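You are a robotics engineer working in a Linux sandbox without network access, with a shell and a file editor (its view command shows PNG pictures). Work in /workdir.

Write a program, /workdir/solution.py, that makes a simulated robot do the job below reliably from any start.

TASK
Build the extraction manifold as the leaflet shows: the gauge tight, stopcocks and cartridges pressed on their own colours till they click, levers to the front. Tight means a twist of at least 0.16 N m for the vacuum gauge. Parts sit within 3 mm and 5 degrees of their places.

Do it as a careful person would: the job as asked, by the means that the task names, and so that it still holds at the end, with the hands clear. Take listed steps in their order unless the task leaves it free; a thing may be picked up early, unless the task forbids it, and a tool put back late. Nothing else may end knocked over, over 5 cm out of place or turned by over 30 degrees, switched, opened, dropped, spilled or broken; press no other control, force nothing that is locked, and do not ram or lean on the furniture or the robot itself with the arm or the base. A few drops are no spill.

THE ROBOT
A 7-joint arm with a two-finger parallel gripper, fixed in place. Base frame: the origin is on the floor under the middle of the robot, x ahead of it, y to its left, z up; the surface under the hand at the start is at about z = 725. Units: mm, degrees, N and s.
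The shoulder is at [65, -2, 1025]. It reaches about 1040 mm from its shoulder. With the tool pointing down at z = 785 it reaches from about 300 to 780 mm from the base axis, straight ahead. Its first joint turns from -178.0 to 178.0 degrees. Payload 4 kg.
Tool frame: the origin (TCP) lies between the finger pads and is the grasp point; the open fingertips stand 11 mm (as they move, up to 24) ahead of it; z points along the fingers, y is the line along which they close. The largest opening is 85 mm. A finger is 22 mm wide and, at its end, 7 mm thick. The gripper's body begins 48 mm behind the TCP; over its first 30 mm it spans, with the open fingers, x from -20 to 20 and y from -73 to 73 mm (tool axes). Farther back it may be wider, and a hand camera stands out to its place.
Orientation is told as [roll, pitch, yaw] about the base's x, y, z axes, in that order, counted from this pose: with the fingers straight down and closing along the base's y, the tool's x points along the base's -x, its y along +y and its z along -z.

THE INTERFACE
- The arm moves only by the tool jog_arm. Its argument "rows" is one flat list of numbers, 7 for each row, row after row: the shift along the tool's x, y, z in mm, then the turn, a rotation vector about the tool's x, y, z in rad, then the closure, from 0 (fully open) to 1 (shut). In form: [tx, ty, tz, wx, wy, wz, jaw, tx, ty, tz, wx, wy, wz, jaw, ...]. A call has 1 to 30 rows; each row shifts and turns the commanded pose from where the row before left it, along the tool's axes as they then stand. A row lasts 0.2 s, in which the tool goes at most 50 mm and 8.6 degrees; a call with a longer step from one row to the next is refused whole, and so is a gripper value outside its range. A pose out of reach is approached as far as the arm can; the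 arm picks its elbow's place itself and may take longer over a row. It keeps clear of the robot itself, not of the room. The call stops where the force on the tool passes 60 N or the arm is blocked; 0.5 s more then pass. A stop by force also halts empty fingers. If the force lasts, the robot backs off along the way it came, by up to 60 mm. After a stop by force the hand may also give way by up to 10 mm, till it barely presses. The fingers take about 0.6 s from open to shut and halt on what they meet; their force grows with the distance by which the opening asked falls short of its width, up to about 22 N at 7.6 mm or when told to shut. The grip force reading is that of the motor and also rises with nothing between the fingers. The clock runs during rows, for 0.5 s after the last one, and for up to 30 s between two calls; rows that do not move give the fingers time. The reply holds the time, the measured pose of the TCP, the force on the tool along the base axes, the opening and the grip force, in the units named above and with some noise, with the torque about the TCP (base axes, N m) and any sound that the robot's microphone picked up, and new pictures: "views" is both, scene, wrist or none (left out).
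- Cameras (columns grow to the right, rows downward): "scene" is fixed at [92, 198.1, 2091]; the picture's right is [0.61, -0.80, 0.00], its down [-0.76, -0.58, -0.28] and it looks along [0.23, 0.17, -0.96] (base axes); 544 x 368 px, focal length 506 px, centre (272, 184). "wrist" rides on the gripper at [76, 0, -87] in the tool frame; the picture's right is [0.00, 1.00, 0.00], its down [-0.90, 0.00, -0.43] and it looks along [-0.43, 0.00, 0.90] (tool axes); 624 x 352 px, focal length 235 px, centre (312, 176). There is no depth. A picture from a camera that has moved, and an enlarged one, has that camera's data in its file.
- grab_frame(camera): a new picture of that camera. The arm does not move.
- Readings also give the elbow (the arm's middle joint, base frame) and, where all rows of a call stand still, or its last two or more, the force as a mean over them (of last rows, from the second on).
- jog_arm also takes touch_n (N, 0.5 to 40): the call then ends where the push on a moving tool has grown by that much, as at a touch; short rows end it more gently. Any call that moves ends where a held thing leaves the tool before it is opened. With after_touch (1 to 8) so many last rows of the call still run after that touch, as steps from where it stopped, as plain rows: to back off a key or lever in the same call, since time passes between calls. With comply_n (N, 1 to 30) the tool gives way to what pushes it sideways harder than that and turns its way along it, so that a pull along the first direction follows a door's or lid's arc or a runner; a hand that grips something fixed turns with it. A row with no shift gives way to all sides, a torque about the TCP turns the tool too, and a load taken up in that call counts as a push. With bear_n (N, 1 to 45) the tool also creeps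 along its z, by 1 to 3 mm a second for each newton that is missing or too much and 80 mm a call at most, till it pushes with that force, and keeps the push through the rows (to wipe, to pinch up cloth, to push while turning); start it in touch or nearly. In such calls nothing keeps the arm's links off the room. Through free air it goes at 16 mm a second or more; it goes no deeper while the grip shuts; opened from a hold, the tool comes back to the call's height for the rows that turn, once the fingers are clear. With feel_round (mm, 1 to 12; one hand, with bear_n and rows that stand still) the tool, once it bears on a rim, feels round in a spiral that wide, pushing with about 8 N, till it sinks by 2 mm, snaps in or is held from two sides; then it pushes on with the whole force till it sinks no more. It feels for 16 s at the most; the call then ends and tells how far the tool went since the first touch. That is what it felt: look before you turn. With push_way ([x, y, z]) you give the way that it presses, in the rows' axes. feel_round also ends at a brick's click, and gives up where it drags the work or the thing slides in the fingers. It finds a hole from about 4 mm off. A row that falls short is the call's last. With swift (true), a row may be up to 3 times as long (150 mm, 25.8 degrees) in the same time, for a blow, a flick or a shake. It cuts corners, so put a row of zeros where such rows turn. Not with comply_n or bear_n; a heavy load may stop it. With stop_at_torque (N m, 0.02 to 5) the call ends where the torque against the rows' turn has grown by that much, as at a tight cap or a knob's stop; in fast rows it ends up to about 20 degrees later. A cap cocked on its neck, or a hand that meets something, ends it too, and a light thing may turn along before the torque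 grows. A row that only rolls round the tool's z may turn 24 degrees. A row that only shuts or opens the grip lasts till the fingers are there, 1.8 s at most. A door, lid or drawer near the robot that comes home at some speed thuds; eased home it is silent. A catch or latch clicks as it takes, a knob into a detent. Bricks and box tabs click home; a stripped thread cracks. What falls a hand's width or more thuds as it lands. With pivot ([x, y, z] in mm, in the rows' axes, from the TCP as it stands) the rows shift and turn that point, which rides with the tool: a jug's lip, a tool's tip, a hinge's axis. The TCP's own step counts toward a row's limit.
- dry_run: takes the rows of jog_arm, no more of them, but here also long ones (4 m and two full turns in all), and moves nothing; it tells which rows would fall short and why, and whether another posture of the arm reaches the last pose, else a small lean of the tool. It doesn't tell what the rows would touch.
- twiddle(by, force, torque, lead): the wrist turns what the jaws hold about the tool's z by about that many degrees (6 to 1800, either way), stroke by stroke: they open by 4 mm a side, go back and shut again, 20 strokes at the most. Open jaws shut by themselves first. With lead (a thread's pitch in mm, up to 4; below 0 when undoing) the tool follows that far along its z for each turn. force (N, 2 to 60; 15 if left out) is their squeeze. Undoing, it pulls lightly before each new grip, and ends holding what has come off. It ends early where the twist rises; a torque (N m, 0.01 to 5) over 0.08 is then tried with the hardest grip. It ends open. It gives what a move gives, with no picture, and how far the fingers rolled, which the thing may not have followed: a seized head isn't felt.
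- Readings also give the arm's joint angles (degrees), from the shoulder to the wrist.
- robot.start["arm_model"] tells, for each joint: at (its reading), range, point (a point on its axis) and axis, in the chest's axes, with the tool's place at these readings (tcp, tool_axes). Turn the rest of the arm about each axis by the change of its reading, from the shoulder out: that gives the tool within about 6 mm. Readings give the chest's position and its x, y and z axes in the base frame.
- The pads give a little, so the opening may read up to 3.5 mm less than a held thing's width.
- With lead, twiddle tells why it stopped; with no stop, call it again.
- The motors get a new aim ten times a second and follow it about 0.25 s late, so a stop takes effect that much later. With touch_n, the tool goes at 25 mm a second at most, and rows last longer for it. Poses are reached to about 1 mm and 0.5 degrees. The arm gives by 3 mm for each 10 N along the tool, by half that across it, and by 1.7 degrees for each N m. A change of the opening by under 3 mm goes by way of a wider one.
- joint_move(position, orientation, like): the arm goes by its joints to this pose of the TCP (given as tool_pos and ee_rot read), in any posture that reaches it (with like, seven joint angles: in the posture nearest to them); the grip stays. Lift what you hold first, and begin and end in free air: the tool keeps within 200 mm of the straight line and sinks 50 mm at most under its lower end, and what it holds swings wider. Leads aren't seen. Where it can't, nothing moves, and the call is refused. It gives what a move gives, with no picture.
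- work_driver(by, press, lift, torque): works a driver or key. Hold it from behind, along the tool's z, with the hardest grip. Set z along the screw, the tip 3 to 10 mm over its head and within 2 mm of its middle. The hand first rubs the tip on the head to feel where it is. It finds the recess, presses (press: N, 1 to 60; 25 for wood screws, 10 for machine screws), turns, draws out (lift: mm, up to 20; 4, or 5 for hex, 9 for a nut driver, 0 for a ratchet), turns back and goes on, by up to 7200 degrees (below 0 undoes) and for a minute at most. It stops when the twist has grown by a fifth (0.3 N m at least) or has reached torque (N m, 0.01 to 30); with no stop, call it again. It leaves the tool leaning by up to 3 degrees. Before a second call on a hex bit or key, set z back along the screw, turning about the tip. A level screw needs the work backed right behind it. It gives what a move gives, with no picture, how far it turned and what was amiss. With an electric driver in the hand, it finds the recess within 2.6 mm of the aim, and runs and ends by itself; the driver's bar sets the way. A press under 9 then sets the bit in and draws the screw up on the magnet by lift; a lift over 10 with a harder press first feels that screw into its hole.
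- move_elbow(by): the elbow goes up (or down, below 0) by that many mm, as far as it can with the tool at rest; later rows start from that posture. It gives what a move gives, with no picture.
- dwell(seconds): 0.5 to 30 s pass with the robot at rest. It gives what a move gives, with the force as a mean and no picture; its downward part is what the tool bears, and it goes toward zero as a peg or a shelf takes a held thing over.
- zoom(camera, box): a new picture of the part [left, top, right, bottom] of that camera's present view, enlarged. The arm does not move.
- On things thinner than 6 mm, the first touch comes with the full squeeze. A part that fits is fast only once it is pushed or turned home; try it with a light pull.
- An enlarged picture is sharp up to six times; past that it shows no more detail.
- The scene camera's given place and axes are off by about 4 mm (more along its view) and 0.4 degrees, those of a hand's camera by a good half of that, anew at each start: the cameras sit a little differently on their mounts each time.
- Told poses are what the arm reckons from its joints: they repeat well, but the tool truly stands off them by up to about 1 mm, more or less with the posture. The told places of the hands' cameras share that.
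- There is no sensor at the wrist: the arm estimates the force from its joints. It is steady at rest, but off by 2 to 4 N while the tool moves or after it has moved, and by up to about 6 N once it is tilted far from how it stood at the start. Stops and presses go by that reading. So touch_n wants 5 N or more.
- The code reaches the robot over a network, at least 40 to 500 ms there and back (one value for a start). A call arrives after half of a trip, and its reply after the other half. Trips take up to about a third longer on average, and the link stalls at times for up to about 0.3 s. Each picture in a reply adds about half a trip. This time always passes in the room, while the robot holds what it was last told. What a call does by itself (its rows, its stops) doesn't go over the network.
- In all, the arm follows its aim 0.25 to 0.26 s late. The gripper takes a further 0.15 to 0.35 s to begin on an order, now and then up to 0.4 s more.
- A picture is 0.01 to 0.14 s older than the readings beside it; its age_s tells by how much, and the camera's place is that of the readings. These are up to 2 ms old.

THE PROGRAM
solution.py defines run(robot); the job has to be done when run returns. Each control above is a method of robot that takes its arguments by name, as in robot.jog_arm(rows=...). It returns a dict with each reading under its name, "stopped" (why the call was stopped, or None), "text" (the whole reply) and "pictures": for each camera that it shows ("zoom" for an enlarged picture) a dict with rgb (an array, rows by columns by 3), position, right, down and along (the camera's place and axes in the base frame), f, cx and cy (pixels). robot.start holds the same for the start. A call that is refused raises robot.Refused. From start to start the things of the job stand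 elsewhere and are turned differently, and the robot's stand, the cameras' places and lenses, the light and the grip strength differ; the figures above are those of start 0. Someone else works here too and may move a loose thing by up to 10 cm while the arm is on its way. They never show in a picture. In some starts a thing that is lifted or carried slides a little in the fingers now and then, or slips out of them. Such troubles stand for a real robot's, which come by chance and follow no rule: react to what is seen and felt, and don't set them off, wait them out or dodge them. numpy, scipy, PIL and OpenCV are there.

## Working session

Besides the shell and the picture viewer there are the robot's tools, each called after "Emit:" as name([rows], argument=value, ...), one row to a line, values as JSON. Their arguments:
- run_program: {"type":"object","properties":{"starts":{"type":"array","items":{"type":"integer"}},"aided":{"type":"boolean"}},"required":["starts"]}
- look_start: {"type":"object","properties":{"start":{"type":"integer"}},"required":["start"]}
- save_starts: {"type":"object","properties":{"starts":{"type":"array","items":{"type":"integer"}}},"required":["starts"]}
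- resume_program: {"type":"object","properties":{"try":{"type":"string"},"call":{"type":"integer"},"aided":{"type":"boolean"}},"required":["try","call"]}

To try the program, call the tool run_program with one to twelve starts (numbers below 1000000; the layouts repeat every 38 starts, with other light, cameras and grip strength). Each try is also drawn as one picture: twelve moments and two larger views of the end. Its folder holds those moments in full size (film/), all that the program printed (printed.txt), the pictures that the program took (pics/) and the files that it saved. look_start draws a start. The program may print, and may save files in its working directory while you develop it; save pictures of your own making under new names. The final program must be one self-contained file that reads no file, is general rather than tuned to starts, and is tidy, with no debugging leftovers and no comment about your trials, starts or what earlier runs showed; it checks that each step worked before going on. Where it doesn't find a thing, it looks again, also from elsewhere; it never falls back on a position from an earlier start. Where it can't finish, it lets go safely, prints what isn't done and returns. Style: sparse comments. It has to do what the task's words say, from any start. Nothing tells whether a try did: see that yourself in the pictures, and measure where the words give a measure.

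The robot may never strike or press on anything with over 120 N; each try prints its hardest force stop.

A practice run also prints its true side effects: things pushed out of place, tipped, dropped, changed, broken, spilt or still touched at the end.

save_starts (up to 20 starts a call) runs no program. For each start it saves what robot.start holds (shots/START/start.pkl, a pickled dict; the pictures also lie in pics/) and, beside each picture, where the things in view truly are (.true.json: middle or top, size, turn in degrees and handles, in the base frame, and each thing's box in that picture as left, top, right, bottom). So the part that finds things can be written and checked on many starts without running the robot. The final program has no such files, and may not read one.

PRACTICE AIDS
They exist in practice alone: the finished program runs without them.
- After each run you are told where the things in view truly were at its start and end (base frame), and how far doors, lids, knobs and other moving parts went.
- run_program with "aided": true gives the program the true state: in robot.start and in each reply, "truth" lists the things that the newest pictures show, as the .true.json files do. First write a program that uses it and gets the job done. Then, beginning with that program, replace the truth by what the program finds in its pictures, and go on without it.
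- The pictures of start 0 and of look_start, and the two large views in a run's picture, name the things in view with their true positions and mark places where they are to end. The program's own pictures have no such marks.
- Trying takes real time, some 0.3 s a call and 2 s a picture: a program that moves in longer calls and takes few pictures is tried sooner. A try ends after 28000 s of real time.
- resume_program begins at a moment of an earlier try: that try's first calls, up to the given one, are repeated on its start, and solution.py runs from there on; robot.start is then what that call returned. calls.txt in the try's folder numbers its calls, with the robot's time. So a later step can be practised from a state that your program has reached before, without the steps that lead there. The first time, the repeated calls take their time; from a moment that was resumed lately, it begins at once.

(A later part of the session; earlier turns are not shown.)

```bash
cd /workdir && cat src/b_arm.py
```

```text
# ---------------------------------------------------------------- the arm

def fingertip(opening):
    """How far the fingertips stand ahead of the TCP."""
    return np.sqrt(57.5 ** 2 - (opening / 2 - 5.5) ** 2) - 33


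def hand(point, heading, lean=0.0):
    """A tool pose. The camera is on the side `heading`, towards which the fingers lean."""
    return pose(*point, heading) @ nudge([0, 0, 0, 0, -lean, 0]) @ nudge([0, 0, 0, 180, 0, 0])


def heading_of(tool):
    return bearing(tool[:2, 1]) + 90


def between(A, B, share):
    return A @ nudge(share * difference(A, B))


class Slipped(Trouble):
    """The held part has left the fingers."""


class Arm:
    def __init__(self, robot):
        self.robot = robot
        self.jaw = 0.0
        self.holding = False
        self.clicks = 0
        self.read(robot.start)
        self.aim = self.now
        model = robot.start["arm_model"]
        points = np.array(model["point"]) + robot.start["chest position"]
        self.shoulder = np.r_[points[0, :2], points[1, 2]]
        self.upper = np.linalg.norm(points[3] - points[1])
        self.fore = np.linalg.norm(points[5] - points[3])
        self.length = np.linalg.norm(np.subtract(model["tcp"], model["point"][5]))

    def read(self, reply):
        self.now = pose(*reply["tool_pos"])
        self.now[:3, :3] = Rotation.from_euler("xyz", reply["ee_rot"], degrees=True).as_matrix() * [-1, 1, -1]
        self.width = reply["gripper_width"]
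        self.force = np.array(reply.get("mean force", reply["force"]))
        self.moment = np.array(reply["moment"])
        self.joints = reply["joint angles"]
        self.stopped = reply["stopped"]
        self.clicks += "click" in reply["text"]

    def call(self, control, **arguments):
        try:
            self.read(getattr(self.robot, control)(**arguments))
        except self.robot.Refused as refusal:
            raise Trouble(f"the arm refused a move: {refusal}") from None

    def wrist(self, tool):
        return tool[:3, 3] - self.length * tool[:3, 2] - self.shoulder

    def wind(self, tool):
        """About the last joint's angle: 0 with the camera on the side away from the shoulder."""
        return wrap(heading_of(tool) - bearing(self.wrist(tool)))

    def spare(self, tool):
        """About how much reach is left at a pose; below 0 it can't be taken."""
        wrist = self.wrist(tool)
        far = np.linalg.norm(wrist)
        bend = np.arccos(np.clip((far ** 2 + self.fore ** 2 - self.upper ** 2) / (2 * far * self.fore), -1, 1))
        rise = np.arcsin(wrist[2] / far) - bend
        forearm = np.r_[np.cos(rise) * unit(wrist[:2]), np.sin(rise)]
        fold = np.degrees(np.arccos(np.clip(forearm @ tool[:3, 2], -1, 1)))
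        return min(self.upper + self.fore - 2 - far, far - 280, 4 * (114 - fold))

    def strain(self, tool):
        """How awkward a pose is; infinite where it can't be taken."""
        spare, wind = self.spare(tool), abs(self.wind(tool))
        if spare < 0 or wind > 162 + 2.6 * np.sqrt(spare):
            return np.inf
        return max(0.0, 18 - spare) ** 2 / 12 + max(0.0, wind - 130) ** 2 / 150

    def reachable(self, tool, spare=8.0):
        """The pose, leaning outward as far as it takes to reach it."""
        axis = np.cross(unit(np.r_[self.wrist(tool)[:2], 0]), [0, 0, 1])
        for lean in range(60):
            leant = tool @ nudge(np.r_[0, 0, 0, lean * axis @ tool[:3, :3]])
            if self.spare(leant) >= spare:
                return leant
        return tool

    def follow(self, path, rest=2, **options):
        """Runs through poses, one to a row. Tells whether it got to the end."""
        path = list(path) + [path[-1]] * rest
        for first in range(0, len(path), 30):
            rows = []
            for T in path[first:first + 30]:
                step = difference(self.aim, T)
                rows += [*step[:3], *np.radians(step[3:]), self.jaw]
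                self.aim = T
            self.call("jog_arm", rows=[round(float(x), 6) for x in rows], **options)
            miss = difference(self.aim, self.now)
            short = bool(self.stopped) or np.linalg.norm(miss[:3]) > 6 or np.linalg.norm(miss[3:]) > 2.5
            if short or "bear_n" in options:
                self.aim = self.now
            if self.holding and (self.width < 3 or "left" in (self.stopped or "")):
                self.holding = False
                raise Slipped("it slipped out of the fingers")
            if short:
                return False
        if not options:
            self.aim = between(self.aim, self.now, 0.25)
        return True

    def straight(self, A, B, step, turn=8.0):
        way = difference(A, B)
        n = int(max(np.linalg.norm(way[:3]) / step, np.linalg.norm(way[3:]) / turn)) + 1
        return [between(A, B, (i + 1) / n) for i in range(n)]

    def go(self, tool, step=30.0, rest=2, **options):
        return self.follow(self.straight(self.aim, tool, step), rest, **options)

    def align(self, tool, point, within=0.3, tries=4):
        """Goes to a pose and corrects, till a point that rides with the tool is over its place."""
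        self.go(tool, 2.0)
        for _ in range(tries):
            miss = apply(self.now, point) - apply(tool, point)
            if np.hypot(*miss[:2]) < within and abs(wrap(heading_of(self.now) - heading_of(tool))) < 0.6 * within:
                break
            self.aim = between(self.aim, self.now, 0.7)
            self.follow([between(self.aim, tool, 0.5), tool])

    def route(self, tool, height):
        """Up to a height, across and down, turning the way that the wrist allows."""
        start = self.aim
        wind = self.joints[6] + wrap(self.wind(start) - self.joints[6])
        turn = self.wind(tool) - wind + wrap(bearing(self.wrist(tool)) - bearing(self.wrist(start)))
        A, B = (raised(T, max(0.0, height - T[2, 3])) for T in (start, tool))
        level = pose(*B[:3, 3], -turn) @ pose(*-B[:3, 3]) @ B
        n = int(max(np.linalg.norm(B[:3, 3] - A[:3, 3]) / 10, abs(turn) / 2)) + 2
        across = []
        for share in np.linspace(0, 1, n):
            T = between(A, level, share)
            out = T[:2, 3] - self.shoulder[:2]
            place = self.shoulder[:2] + unit(out) * max(np.linalg.norm(out), 340)
            across.append(pose(*place, T[2, 3], share * turn) @ pose(*-T[:3, 3]) @ T)
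        spare = min(8.0, max(0.0, min(self.spare(start), self.spare(tool))))
        fine = [self.reachable(T, spare) for T in self.straight(start, A, 10) + across + self.straight(B, tool, 10)]
        corners = {len(self.straight(start, A, 10)), len(fine) - len(self.straight(B, tool, 10)) - 1}
        path, last = [], start
        for i, (T, ahead) in enumerate(zip(fine, fine[1:] + [None])):
            way = np.full(6, np.inf) if ahead is None or i in corners else difference(last, ahead)
            if np.linalg.norm(way[:3]) > 44 or np.linalg.norm(way[3:]) > 8.3:
                path += self.straight(last, T, 45, 8.4)
                last = T
        return path

    def travel(self, tool, height):
        for attempt in range(3):
            if self.follow(self.route(tool, height)):
                return
            if np.linalg.norm(self.force) > 25 or "force" in (self.stopped or ""):
                raise Trouble("the hand met something on its way")
            self.call("move_elbow", by=200)
            if attempt:
                self.go(self.reachable(raised(self.now, max(0.0, height + 70 - self.now[2, 3]))))
                over = self.reachable(raised(tool, max(0.0, height + 70 - tool[2, 3])))
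                angles = Rotation.from_matrix(over[:3, :3] * [-1, 1, -1]).as_euler("xyz", degrees=True)
                like = [bearing(self.wrist(over)), 45, 0, 70, 0, 65, np.clip(self.wind(over), -170, 170)]
                self.call("joint_move", position=over[:3, 3].tolist(), orientation=angles.tolist(),
                          like=[float(x) for x in like])
            self.aim = self.now
        raise Trouble("the arm can't get there")

    def grip(self, opening):
        self.holding = False
        self.jaw = float(np.clip(1 - opening / 85, 0, 1))
        self.call("jog_arm", rows=[0, 0, 0, 0, 0, 0, self.jaw] * 2)

    def press(self, force, rows=6, **options):
        """Bears straight down."""
        down = (-self.aim[2, :3]).tolist()
        self.follow([self.aim] * rows, 0, bear_n=force, push_way=down, **options)


# ---------------------------------------------------------------- the cameras

class Eyes:
    def __init__(self, robot, arm):
        self.robot, self.arm = robot, arm
        pictures = robot.start["pictures"]
        self.gains = {name: white_balance(pictures[name]["rgb"]) for name in ("scene", "wrist")}
        self.whole = {name: View(pictures[name], self.gains[name]) for name in ("scene", "wrist")}
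        self.seat = inv(arm.now) @ self.whole["wrist"].told
        self.mount = np.eye(4)

    def look(self, camera, points=None, margin=10.0):
        """A new picture, enlarged round some points."""
        whole = self.whole[camera]
        if camera == "wrist":
            whole.T = self.arm.now @ self.seat @ self.mount
        if points is None:
            picture = self.robot.grab_frame(camera=camera)["pictures"][camera]
        else:
            pixels = np.clip(whole.project(points), 0, whole.size)
            extent = np.ptp(pixels, axis=0) + 2 * margin * whole.scale(points.mean(0))
            size = whole.size * np.clip((extent / whole.size).max(), 1 / 6, 1)
            corner = np.clip((pixels.min(0) + pixels.max(0) - size) / 2, 0, whole.size - size)
            box = np.r_[corner, np.minimum(corner + size, whole.size)]
            picture = self.robot.zoom(camera=camera, box=box.tolist())["pictures"]["zoom"]
        view = View(picture, self.gains[camera])
        if camera == "wrist":
            view.told[:3, 3] = (self.arm.now @ self.seat)[:3, 3]
            view.T = view.told @ self.mount
            view.blinds = self.fingers()
        return view

    def fingers(self):
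        half, tip = self.arm.width / 2 + 0.6, fingertip(self.arm.width)
        boxes = [((-11, half, tip - 38), (11, half + 7.5, tip)),
                 ((-9, half + 5, tip - 45), (9, half + 16, tip - 9)),
                 ((-20, half + 3, -60), (20, 75, tip - 36))]
        return [(self.arm.now @ pose(yaw=side), *box) for side in (0, 180) for box in boxes] + [
            (self.arm.now, (-32, -40, -90), (32, 40, -50))]
```

```bash
cd /workdir && cat src/c_job.py
```

```text
# ---------------------------------------------------------------- the job

class Part:
    """`width` is what the fingers close on, `bite` how far down they reach, `gap` their play when open."""

    def __init__(self, name, outline, height, width, bite, gap, radius):
        self.name, self.outline = name, outline
        self.kind = name.split()[-1]
        self.height, self.width, self.bite, self.gap, self.radius = height, width, bite, gap, radius

    def grasp(self, heading, lean=0.0, shift=0.0):
        """The tool's pose in the part's frame."""
        s, c = abs(np.sin(np.radians(lean))), np.cos(np.radians(lean))
        depth = (self.bite / 2 - 11 * s) / c
        return hand((0, 0, self.height - self.bite / 2), heading, lean) @ pose(shift, 0, depth - fingertip(self.width))


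GAUGE = Part("gauge", gauge_outline, 32, 40, 11, 12, 20)
RACK = Part("rack", rack_outline, 71, 16, 22, 14, 95)
TUBE = Part("tube", tube_outline, 66, 16, 18, 11, 8)
LID = Part("lid", lid_outline, 28, 26, 11.5, 14, 107)
STOPCOCKS = {c: Part(f"{c} stopcock", stopcock_outline(c), 34, 13, 19, 11, 16) for c in PORTS}
CARTRIDGES = {c: Part(f"{c} cartridge", cartridge_outline(c), 70, 19, 18, 10, 10) for c in PORTS}

OUTLINES = {"tank": tank_outline, "tray": tray_outline, "rack": rack_outline,
            "stand": stand_outline, "lid": lid_outline}
BULK = {"tank": [((-100, -44, 0), (98, 44, 93)), ((98, -44, 0), (166, 44, 66))],
        "tray": [((-84, -66, 0), (84, 74, 54)), ((-73, -10, 0), (73, 10, 73))],
        "rack": [((-89, -33, 0), (89, 33, 37))],
        "stand": [((-84, -22, 0), (84, 22, 26)), ((-71, -8, 0), (71, 8, 71))],
        "lid": [((-98, -42, 0), (98, 42, 28))]}
REVERSIBLE = ("rack", "stand")
STANDING = (8, 8, 1.5, 0, 0, 3)
LEANS = (0, 4, 8, 12, 16, 20, 25, 30, 35, 40)

GAUGE_HOME = pose(146, 0, 33)
RACK_HOME = pose(0, 0, 9)
LID_HOME = pose(0, 0, 87)


def distance_to(points, low, high):
    return np.linalg.norm(np.maximum(0, np.maximum(np.subtract(low, points), np.subtract(points, high))), axis=-1)


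def points_of(outline, T):
    return apply(T, outline(ABOVE)[:, :3])


def body_of(part, T):
    return apply(T, np.vstack([arc(0, 0, z, part.radius, EITHER, 8)[:, :3] for z in (0, part.height)]))


class Job:
    def __init__(self, robot):
        self.arm = Arm(robot)
        self.eyes = Eyes(robot, self.arm)
        self.at = {}
        self.slots = {}
        self.fitted = {}
        self.part = None
        self.held = None

    # -- finding things

    def recognise(self, name, view, near=None, radius=150.0):
        """A thing's pose in a picture, or None."""
        outline = OUTLINES[name]
        if near is not None:
            found = search(view, outline, near[2, 3], near[:2, 3] - radius, near[:2, 3] + radius, 2.5, count=2)
            fits = [fit(view, outline, T, STANDING, (5, 3, 2, 1.2, 0.8)) for T, _ in found]
        else:
            corners = view.on_plane(view.size * [[0, 0], [1, 0], [0, 1], [1, 1]], BENCH)[:, :2]
            low, high = (np.clip(c, self.arm.shoulder[:2] - 980, self.arm.shoulder[:2] + 980)
                         for c in (corners.min(0), corners.max(0)))
            found = search(view, outline, BENCH, low, high, count=1)
            view = self.eyes.look("scene", points_of(outline, found[0][0]), 25)
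            fits = [fit(view, outline, found[0][0], (8, 8, 8, 0, 0, 3), (5, 3, 2, 1.2))]
        T, share = max(fits, key=lambda f: f[1])
        if share < 0.62:
            return None
        if name == "tray":
            T = max((T, T @ pose(0, 8, 0, 180)), key=lambda T: fit(view, tray_marks, T, np.zeros(6), (1.5,))[1])
        if name in REVERSIBLE and name in self.at and T[:2, 0] @ self.at[name][:2, 0] < 0:
            T = T @ pose(yaw=180)
        return T

    def survey(self, names):
        """Finds things with the fixed camera, and takes the arm out of its way where need be."""
        scene = self.eyes.whole["scene"]
        middle = bearing(scene.on_plane(scene.centre, BENCH) - self.arm.shoulder)
        missing = list(names)
        for swing in (None, -55, 40, -85, 0):
            if swing is not None:
                place = apply(pose(*self.arm.shoulder[:2], 0, middle + swing), (430, 0, BENCH + 320))
                self.travel(hand(place, middle + swing + np.clip(self.arm.joints[6], -120, 120)))
            view = self.eyes.look("scene")
            for name in list(missing):
                T = self.recognise(name, view)
                if T is not None:
                    self.at[name] = pose(*T[:2, 3], BENCH, yaw_of(T))
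                    missing.remove(name)
            if not missing:
                return
        raise Trouble("not found: " + ", ".join(missing))

    def look(self, points=None, margin=10.0):
        view = self.eyes.look("wrist", points, margin)
        if self.part:
            r = self.part.width / 2 + 1
            boxes = BULK.get(self.part.kind, [((-r, -r, 0), (r, r, self.part.height))])
            view.blinds += [(self.arm.now @ self.held, *box) for box in boxes]
        return view

    def sight(self, name):
        """Measures a thing from where the hand is. Tells whether it was about where it was thought to be."""
        before, outline = self.at[name], OUTLINES[name]
        T, share = fit(self.look(points_of(outline, before), 15), outline, before, STANDING)
        if share < 0.7:
            T = self.recognise(name, self.look(), before)
        if T is None:
            self.survey([name])
            return False
        self.at[name] = T
        moved = difference(before, T)
        return np.hypot(*moved[:2]) < 25 and abs(moved[5]) < 8

    def overlook(self, T, heading, height):
        """Goes where the hand's camera has a good view of a place."""
        self.travel(self.arm.reachable(hand(apply(T, (0, 0, height)), heading)))

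    def calibrate(self):
        self.survey(OUTLINES)
        views = []
        out = bearing(self.at["tank"][:3, 3] - self.arm.shoulder)
        for wind in np.array([115, 0, -115]) * np.sign(self.arm.joints[6] or 1):
            self.overlook(self.at["tank"] @ pose(25), out + wind, 215)
            before = self.at["tank"]
            if not self.sight("tank") or (views and np.linalg.norm(difference(before, self.at["tank"])[:2]) > 20):
                raise Trouble("the tank has moved")
            views.append(self.look(points_of(tank_outline, self.at["tank"]), 15))
        mount, tank, miss = calibrate(views, tank_outline, pose(*self.at["tank"][:2, 3], BENCH, yaw_of(self.at["tank"])))
        if miss > 1.5:
            raise Trouble("the views of the tank don't agree")
        self.eyes.mount, self.at["tank"] = mount, tank

    def read_tray(self):
        """Notes which colour stands where in the tray, and where the levers point."""
        for _ in range(3):
            self.overlook(self.at["tray"] @ pose(0, -10), yaw_of(self.at["tray"]) + 90, 160)
            if self.sight("tray"):
                break
        tray = self.at["tray"]
        view = self.look(apply(tray, [(x, y, z) for x in (-75, 75) for y, z in ((-66, 54), (10, 28))]), 4)
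        self.slots["gauge"] = pose(0, 54, 19)
        for parts, y, z, band in ((STOPCOCKS, -48, 20, (6, 28)), (CARTRIDGES, 0, 3, (7.5, 36))):
            places = [pose(x, y, z) for x in ROW]
            tints = []
            for place in places:
                near = np.radians(bearing(view.eye(tray @ place)))
                ring = arc(0, 0, band[1], band[0], EITHER, 9, near, 0.7)[:, :3]
                tints.append(unit(np.median(view.colours(apply(tray @ place, ring)), axis=0)))
            order = max(itertools.permutations(PORTS), key=lambda o: sum(t @ HUES[c] for t, c in zip(tints, o)))
            for colour, place in zip(order, places):
                if parts is STOPCOCKS:
                    T = fit(view, parts[colour].outline, tray @ place, (2, 2, 0, 0, 0, 0), (2, 1))[0]
                    place = place @ pose(yaw=difference(T, self.lever(view, T, 75))[5])
                self.slots[parts[colour].name] = place

    def lever(self, view, T, span):
        """A stopcock's pose, turned to where its lever is seen."""
        turns = np.array([T @ pose(yaw=a) for a in np.arange(-span, span + 1, 1.5)])
        return fit(view, lever_outline, best_of(view, lever_outline, turns, 0.5), (0, 0, 0, 0, 0, 10), (0.7, 0.5))[0]

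    # -- moving about

    def obstacles(self):
        boxes = [(T, *box) for name, T in self.at.items() for box in BULK[name]
                 if not (self.part and self.part.name == name)]
        for part, (holder, place) in self.fitted.values():
            if holder == "lid":
                boxes.append((self.at["lid"] @ place, (-10, -10, 0), (10, 10, part.height)))
        return boxes

    def effort(self, tool, opening, obstacles):
        """How bad a pose is for the arm's reach and for the hand's room."""
        side = opening / 2 + 19
        balls = np.array([(85, 0, -97, 29), (50, 0, -110, 25), (60, 25, -150, 28), (60, -25, -150, 28),
                          (0, 0, -130, 48), (0, 0, -190, 48), (0, 20, -85, 38), (0, -20, -85, 38),
                          (0, 52, -62, 20), (0, -52, -62, 20), (0, side, -34, 16), (0, -side, -34, 16)])
        room = min((distance_to(apply(inv(T) @ tool, balls[:, :3]), low, high) - balls[:, 3]).min()
                   for T, low, high in obstacles)
        return np.inf if room < -2 else self.arm.strain(tool) + max(0.0, 12 - room) / 2

    def travel(self, tool):
        top = max([BENCH + 93] + [T[2, 3] + high[2] for T, _, high in self.obstacles()])
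        hang = 30.0
        if self.part:
            hang = max(np.linalg.norm(self.held[:3, 3]) + 0.2 * self.part.radius, hang)
        self.arm.travel(tool, top + hang + 18)

    def choose(self, part, start, lift, options):
        """The easiest of several (grasp, goal, rise over the goal, cost), or None."""
        obstacles, opening = self.obstacles(), part.width + part.gap
        best, lowest, known = None, np.inf, {}

        def effort(tool, rise):
            key = np.round(tool, 2).tobytes()
            if key not in known:
                known[key] = self.effort(tool, opening, obstacles) + self.arm.strain(raised(tool, rise))
            return known[key]

        for grasp, goal, rise, cost in sorted(options, key=lambda o: o[3]):
            if cost >= lowest:
                break
            cost += effort(start @ grasp, lift)
            if cost < lowest:
                cost += effort(goal @ grasp, rise)
                cost += abs(self.arm.wind(goal @ grasp) - self.arm.wind(start @ grasp)) / 90
            if cost < lowest:
                best, lowest = (grasp, goal), cost
        return best

    # -- picking and placing

    def pick(self, part, holder, place, lift, options):
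        """Takes the part that stands at `place` on a holder. Gives the goal that goes with the grasp."""
        arm = self.arm
        arm.jaw = 1 - (part.width + part.gap) / 85
        for _ in range(4):
            start = self.at[holder] @ place
            plan = self.choose(part, start, lift, options())
            if plan is None:
                raise Trouble("it is out of reach")
            grasp, goal = plan
            self.travel(arm.reachable(raised(start @ grasp, part.bite + 30), 3))
            if self.sight(holder):
                break
        else:
            raise Trouble("it doesn't stay in one place")
        start = self.at[holder] @ place
        if holder != part.name:
            view = self.look(body_of(part, start), 4)
            start, share = fit(view, above(part.outline, 27 - place[2, 3]), start, (2, 2, 0, 0, 0, 0), (2.5, 1.5, 0.8))
            if share < 0.45:
                raise Trouble("it isn't in its place")
            if part.kind == "stopcock":
                start = self.lever(view, start, 12)
        tool = start @ grasp
        arm.go(raised(tool, part.bite + 6), 15, 0)
        arm.align(raised(tool, part.bite + 3), (0, 0, 20), 0.6, 2)
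        if not arm.go(tool, 3, touch_n=9):
            raise Trouble("the fingers met something")
        arm.grip(0)
        if not part.width - 7 < arm.width < part.width + 2.5:
            raise Trouble("the fingers didn't get hold of it")
        self.part, self.held, arm.holding = part, inv(arm.now) @ start, True
        self.held[1, 3] = 0
        arm.go(raised(arm.aim, lift), 8, 0)
        return goal

    def check_hold(self):
        """Measures how the part lies in the fingers."""
        part, T = self.part, self.arm.now @ self.held
        points = points_of(part.outline, T) if part.name in OUTLINES else body_of(part, T)
        view = self.eyes.look("wrist", points, 5)
        seen, share = fit(view, part.outline, T, (2, 2, 2, 2, 2, 2 * (part.name in OUTLINES)), (2.5, 1.5, 0.8, 0.5))
        if part.kind == "stopcock":
            seen = self.lever(view, seen, 15)
        self.held = inv(self.arm.now) @ seen

    def tool_for(self, goal):
        return goal @ inv(self.held)

    def lower(self, goal, depth):
        """Lowers the held part into an opening that is `depth` deep. Gives how far it stays short."""
        arm, tool = self.arm, self.tool_for(goal)
        arm.go(arm.reachable(raised(tool, depth + 8), 0), 12, 0)
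        arm.align(raised(tool, depth + 3), self.held[:3, 3])
        path = arm.straight(arm.aim, raised(tool, depth - 4), 1.0)
        arm.follow(path + arm.straight(path[-1], raised(tool, -2), 1.0 + depth / 25), 0, touch_n=7)
        return self.short_of(goal)

    def short_of(self, goal):
        return (self.arm.now @ self.held)[2, 3] - goal[2, 3]

    def release(self, rise=None):
        arm, part = self.arm, self.part
        arm.grip(arm.width + part.gap)
        self.part = None
        arm.go(arm.reachable(raised(arm.aim, part.bite + 4), 0), 8, 0)
        arm.go(arm.reachable(raised(arm.aim, rise or 30), 3))

    def bring(self, holder, place, hover):
        """Carries the held part over its place on a holder, and measures both. Gives the place's pose."""
        for _ in range(4):
            self.travel(self.arm.reachable(self.tool_for(self.at[holder] @ place @ hover), 3))
            if self.sight(holder):
                self.check_hold()
                return self.at[holder] @ place
        raise Trouble(f"the {holder} doesn't stay in one place")

    # -- the leaflet's steps

    def gauge_strokes(self, lean):
        """The widest span of headings through which the hand can turn the gauge."""
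        home = self.at["tank"] @ GAUGE_HOME
        out, obstacles = bearing(home[:3, 3] - self.arm.shoulder), self.obstacles()
        tools = {wind: pose(*home[:3, 3]) @ GAUGE.grasp(out + wind, lean) for wind in range(-140, 141, 10)}
        runs = [list(run) for free, run in itertools.groupby(tools, lambda wind: (
            self.effort(tools[wind], 50, obstacles) < np.inf and self.arm.spare(raised(tools[wind], 15)) > 5)) if free]
        run = max(runs, key=len, default=[0])
        return out + run[-1], run[-1] - run[0]

    def fit_gauge(self):
        arm = self.arm
        lean = next((lean for lean in LEANS if self.gauge_strokes(lean)[1] >= 100), 0)

        def options():
            first, _ = self.gauge_strokes(lean)
            home = (self.at["tank"] @ GAUGE_HOME)[:3, 3]
            return [(GAUGE.grasp(h, lean), pose(*home, first - h), 15, 0) for h in range(0, 360, 15)]

        place = inv(self.at["tank"]) @ self.pick(GAUGE, "tray", self.slots["gauge"], 14, options)
        goal = self.bring("tank", place, pose(z=85))
        if self.lower(goal, 9) > 6:
            raise Trouble("it doesn't enter its hole")
        _, span = self.gauge_strokes(lean)
        axis = pose(*goal[:2, 3])

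        def turn(by, step, **options):
            n = int(abs(by) / step) + 1
            return arm.follow([axis @ pose(yaw=by * (i + 1) / n) @ inv(axis) @ arm.aim for i in range(n)], 0, **options)

        grasp = GAUGE.grasp(0, lean)
        for _ in range(int(1500 / span) + 1):
            first = heading_of(arm.aim)
            arm.press(4, 2)
            free = turn(-span, 8, stop_at_torque=0.25)
            if not free:
                break
            arm.grip(50)
            turn(span, 8)
            arm.align(raised(pose(*goal[:3, 3], first) @ grasp, arm.now[2, 3] - (goal @ grasp)[2, 3] - 1.25 * span / 360), (0, 0, 20), 0.5, 2)
            arm.grip(0)
        for _ in range(12):
            turn(-3, 0.6)
            if arm.moment[2] > 0.45:
                break
        self.release(50)

    def fit_rack(self):
        def options():
            return [(RACK.grasp(h, lean), self.at["tank"] @ RACK_HOME @ pose(yaw=flip), 95, lean + (h % 180 == 0) * 5)
                    for h in (0, 90, 180, 270) for lean in LEANS[:4] for flip in (0, 180)]

        place = inv(self.at["tank"]) @ self.pick(RACK, "rack", np.eye(4), 20, options)
        goal = self.bring("tank", place, pose(z=115))
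        if self.lower(goal, 84) > 3:
            raise Trouble("it doesn't go down into the tank")
        self.release(50)
        self.at["rack"] = goal

    def fit_tube(self, x):
        def options():
            result = []
            for side, lean in itertools.product((0, 180), LEANS[:6]):
                shift = 3.0 * np.sign(x) * (1 if side == 0 else -1) * (abs(x) < 30)
                result += [(TUBE.grasp(h, lean, shift), self.at["rack"] @ pose(x, 0, 3, side - h), 45, lean)
                           for h in range(0, 360, 15)]
            return result

        goal = self.pick(TUBE, "stand", pose(x, 0, 5), 26, options)
        place = inv(self.at["rack"]) @ goal
        rack = inv(self.at["tank"]) @ self.at["rack"]
        self.bring("tank", rack @ place, pose(z=95))
        rack = self.at["tank"] @ rack
        self.at["rack"], share = fit(self.look(points_of(rack_deck_outline, rack)), rack_deck_outline, rack,
                                     (1, 1, 1, 0, 0, 0.5), (2, 1.2, 0.8))
        if self.lower(self.at["rack"] @ place, 34) > 3:
            raise Trouble("it doesn't go down into the rack")
        self.release(40)

    def fit_lid(self):
        def options():
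            return [(LID.grasp(h, lean), self.at["tank"] @ LID_HOME, 20, lean) for h in (0, 180) for lean in LEANS]

        self.pick(LID, "lid", np.eye(4), 20, options)
        side = np.sign(self.at["tank"][:3, 1] @ (self.arm.shoulder - self.at["tank"][:3, 3]))
        goal = self.bring("tank", LID_HOME, pose(0, 100 * side, 45))
        self.arm.go(self.tool_for(raised(goal, 25)))
        self.check_hold()
        if self.lower(goal, 6) > 3:
            raise Trouble("it doesn't sit on the tank")
        self.release(40)
        self.at["lid"] = goal
        self.sight("lid")

    def plug(self, part, place, lift, options):
        goal = self.pick(part, "tray", self.slots[part.name], lift, options)
        goal = self.bring("lid", inv(self.at["lid"]) @ goal, pose(z=30))
        self.lower(goal, 8)
        clicks = self.arm.clicks
        for force in (8, 12, 16, 20, 25, 30):
            self.arm.press(force)
            print('short', self.short_of(goal))
            if self.arm.clicks > clicks:
                break
        self.release()
        self.fitted[part.name] = part, ("lid", place)

    def fit_stopcock(self, colour):
        part, place = STOPCOCKS[colour], pose(PORTS[colour], 0, 20)
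        self.plug(part, place, 12, lambda: [(part.grasp(90, lean), self.at["lid"] @ place, 12, abs(lean))
                                            for lean in (0, 4, 8, 12, -4, -8)])

    def fit_cartridge(self, colour):
        part, place = CARTRIDGES[colour], pose(PORTS[colour], 0, 46)
        self.plug(part, place, 29, lambda: [
            (part.grasp(h, lean), self.at["lid"] @ place @ pose(yaw=side - h), 12, lean + 3 * abs(np.cos(np.radians(side))))
            for lean in LEANS[:6] for h in range(0, 360, 30) for side in range(0, 360, 30)])

    def steps(self):
        return ([("camera check", self.calibrate), ("tray", self.read_tray), ("gauge", self.fit_gauge), ("rack", self.fit_rack)]
                + [(f"tube {i + 1}", lambda x=x: self.fit_tube(x)) for i, x in enumerate(ROW)]
                + [("lid", self.fit_lid)]
                + [(f"{c} stopcock", lambda c=c: self.fit_stopcock(c)) for c in PORTS]
                + [(f"{c} cartridge", lambda c=c: self.fit_cartridge(c)) for c in PORTS])


def run(robot):
    job = Job(robot)
    for name, step in job.steps():
        step()
```

```bash
cd /workdir && cat dev.py mk.py; cat mont.py devv.py; ls runs; ls runs/009*
```

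```text
# ======== DEV
import time, sys, pickle, base64, traceback, os
exec(DEVV)
LOG=open('log.txt','w'); N=[0]; NP=[0]; TRUTH={}
def log(*a): print(*a,file=LOG,flush=True)
def caller(k=2,n=3):
    f=sys._getframe(k);o=[]
    while f and len(o)<n:
        if f.f_code.co_name not in('call','follow','<lambda>','<listcomp>','w','go'): o.append(f.f_code.co_name)
        f=f.f_back
    return '<'.join(o)
def six(T): return np.r_[T[:3,3],yaw_of(T),tilt_of(T)]
class Spy:
    def __init__(s,r): s.r=r; s.start=r.start; s.Refused=r.Refused
    def __getattr__(s,name):
        def w(**k):
            try: r=getattr(s.r,name)(**k)
            except s.Refused as e: log('REFUSED',name,e); raise
            N[0]+=1
            if 'truth' in r: TRUTH['l']=r['truth']
            if 'tool_pos' in r:
                known=('clock','tool_pos','ee_rot','force','mean force','moment','gripper_width','grip_force','joint angles','elbow','joints allow','chest')
                extra=' | '.join(l[:110] for l in r['text'].split('\n') if not l.startswith(known))
                o={a:b for a,b in k.items() if a not in('rows','push_way')}
                j=r['joint angles']
                log(f"#{N[0]} {r['clock']} {name if name!='jog_arm' else len(k['rows'])//7} {caller(2,2)} {o or ''} {r['tool_pos']} {r['ee_rot']} F{r['force']} M{r['moment'][2]} w{r['gripper_width']} j{j[2]:.0f},{j[3]:.0f},{j[6]:.0f} {extra}".replace(', ',','))
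            return r
        return w
_fit=fit
def fit(view,outline,T,slack,*a,**k):
    Q,s=_fit(view,outline,T,slack,*a,**k); NP[0]+=1
    log(f'   fit{NP[0]} {outline.__qualname__.split(".")[0]} {caller(2,2)} share {s:.2f} d{difference(T,Q)} -> {six(Q)}')
    if PICS: cv2.imwrite(f'fit{NP[0]:03d}.jpg',overlay(view,[(outline,Q)],1,f'{NP[0]} #{N[0]} {caller(2,2)} {s:.2f}')[...,::-1],[1,85])
    return Q,s
def truth_of(name):
    return [(t['centre'],t['yaw'],t['tilt'],t['foot_top_z']) for t in TRUTH.get('l',[]) if t['name'].endswith(name)]
_ch=Job.check_hold
def check_hold(self,*a,**k):
    h=self.held.copy(); r=_ch(self,*a,**k); T=self.arm.now@self.held; c=apply(T,(0,0,self.part.height/2))
    t=truth_of(self.part.name); t=min(t,key=lambda t:np.linalg.norm(t[0]-c)) if t else None
    log('   HOLD',self.part.name,'tip moved',self.held[:3,3]-h[:3,3],'turn',h[:3,:3]@difference(h,self.held)[3:],'mid',c,'tilt %.1f'%tilt_of(T),'truth',t); return r
Job.check_hold=check_hold
_steps=Job.steps
def state(job):
    d={k:v for k,v in vars(job).items() if k not in('arm','eyes')}
    return d,job.eyes.mount,job.eyes.seat,job.eyes.gains,job.arm.jaw,job.arm.aim,job.arm.holding
ALL={p.name:p for p in [GAUGE,RACK,TUBE,LID,*STOPCOCKS.values(),*CARTRIDGES.values()]}
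class Pk(pickle.Pickler):
    def persistent_id(s,o): return o.name if isinstance(o,Part) else None
class Up(pickle.Unpickler):
    def persistent_load(s,i): return ALL[i]
def steps(self):
    out=[]; L=_steps(self)
    if STATE:
        import io
        name,N[0],(d,self.eyes.mount,self.eyes.seat,self.eyes.gains,self.arm.jaw,self.arm.aim,self.arm.holding)=Up(io.BytesIO(base64.b64decode(STATE))).load()
        vars(self).update(d); L=L[[n for n,_ in L].index(name):]
    if UNTIL: L=L[:[n for n,_ in L].index(UNTIL)+1]
    for name,f in L:
        def g(name=name,f=f):
            log(f'=== {name} at call {N[0]} real {time.time()-T0:.0f}')
            with open(f'state_{N[0]}.pkl','wb') as o: Pk(o).dump((name,N[0],state(self)))
            try: return f()
            except Exception as e:
                log('!!!',name,repr(e),[(x.name,x.lineno) for x in traceback.extract_tb(e.__traceback__)[1:]]); log('   TRUTH',truth_of(name.rstrip(' 1234'))); raise
        out.append((name,g))
    return out
Job.steps=steps
_run=run; T0=time.time()
def run(robot):
    s=Spy(robot)
    if STATE:
        s.start=dict(robot.dwell(seconds=.5)); s.start['arm_model']=ARM
        s.start['pictures']={c:robot.grab_frame(camera=c)['pictures'][c] for c in('scene','wrist')}
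    try: _run(s)
    finally: log(f'END real {time.time()-T0:.0f}')
import sys,base64,pickle,glob,argparse
p=argparse.ArgumentParser();p.add_argument('--state');p.add_argument('--until');p.add_argument('--final',action='store_true');p.add_argument('--nopics',action='store_true');p.add_argument('--extra');a=p.parse_args()
s=''.join(open(f).read() for f in sorted(glob.glob('src/*.py')))
if not a.final:
    st=base64.b64encode(open(a.state,'rb').read()).decode() if a.state else None
    arm=pickle.load(open('shots/0/start.pkl','rb'))['arm_model']
    s+=f"\nSTATE={st!r}\nUNTIL={a.until!r}\nPICS={not a.nopics}\nARM={arm!r}\nDEVV={open('devv.py').read()!r}\n"+open('dev.py').read()
    if a.extra: s+=open(a.extra).read()
open('solution.py','w').write(s); compile(s,'solution.py','exec')
import sys
from PIL import Image, ImageDraw
def mont(files,out,cols=2,scale=1.0):
    ims=[Image.open(f).convert('RGB') for f in files]
    ims=[i.resize((int(i.width*scale),int(i.height*scale)),Image.LANCZOS) for i in ims]
    w=max(i.width for i in ims);h=max(i.height for i in ims)
    rows=(len(ims)+cols-1)//cols
    M=Image.new('RGB',(w*cols,h*rows))
    for k,i in enumerate(ims):
        M.paste(i,(k%cols*w,k//cols*h))
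        ImageDraw.Draw(M).text((k%cols*w+2,k//cols*h+2),'/'.join(files[k].split('/')[-3:]).replace('/pics',''),fill=(255,255,0))
    M.save(out)
if __name__=='__main__':
    mont(sys.argv[4:],sys.argv[1],int(sys.argv[2]),float(sys.argv[3]))
from PIL import Image
import json
np.set_printoptions(precision=2,suppress=True,linewidth=200)
def load(path):
    d=json.load(open(path[:-4]+'.json')); d['rgb']=np.array(Image.open(path).convert('RGB')); return d
def overlay(v,items,k=1.5,text=''):
    im=cv2.resize(np.clip(v.image,0,255).astype(np.uint8),None,fx=k,fy=k,interpolation=cv2.INTER_CUBIC)
    for o,T in items:
        P=apply(T,o(v.eye(T))[:,:3])
        for u,s in zip(v.project(P),v.shows(P)): cv2.circle(im,tuple(np.clip(np.round((u+.5)*k-.5),-9999,9999).astype(int)),1,(255,0,255) if s else (0,255,255),-1)
    cv2.putText(im,text,(4,14),0,.45,(255,255,0),1)
    return im
def sheet(ims,cols,path):
    h=max(i.shape[0] for i in ims);w=max(i.shape[1] for i in ims)
    ims=[np.pad(i,((0,h-i.shape[0]),(0,w-i.shape[1]),(0,0))) for i in ims]
    while len(ims)%cols: ims.append(0*ims[0])
    Image.fromarray(np.vstack([np.hstack(ims[i:i+cols]) for i in range(0,len(ims),cols)])).save(path)
002_start0
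003_start5
004_start5
005_start5
006_start5
007_start5
008_start5
009_start6
calls.txt
film
film.png
fit001.jpg
fit002.jpg
fit003.jpg
fit004.jpg
fit005.jpg
fit006.jpg
fit007.jpg
fit008.jpg
fit009.jpg
fit010.jpg
fit011.jpg
fit012.jpg
fit013.jpg
fit014.jpg
fit015.jpg
fit016.jpg
fit017.jpg
fit018.jpg
fit019.jpg
fit020.jpg
fit021.jpg
fit022.jpg
fit023.jpg
fit024.jpg
fit025.jpg
fit026.jpg
fit027.jpg
fit028.jpg
fit029.jpg
fit030.jpg
fit031.jpg
fit032.jpg
fit033.jpg
fit034.jpg
fit035.jpg
fit036.jpg
fit037.jpg
fit038.jpg
fit039.jpg
fit040.jpg
fit041.jpg
fit042.jpg
fit043.jpg
fit044.jpg
fit045.jpg
fit046.jpg
log.txt
pics
printed.txt
solution.py
state_0.pkl
state_16.pkl
state_24.pkl
state_65.pkl
```

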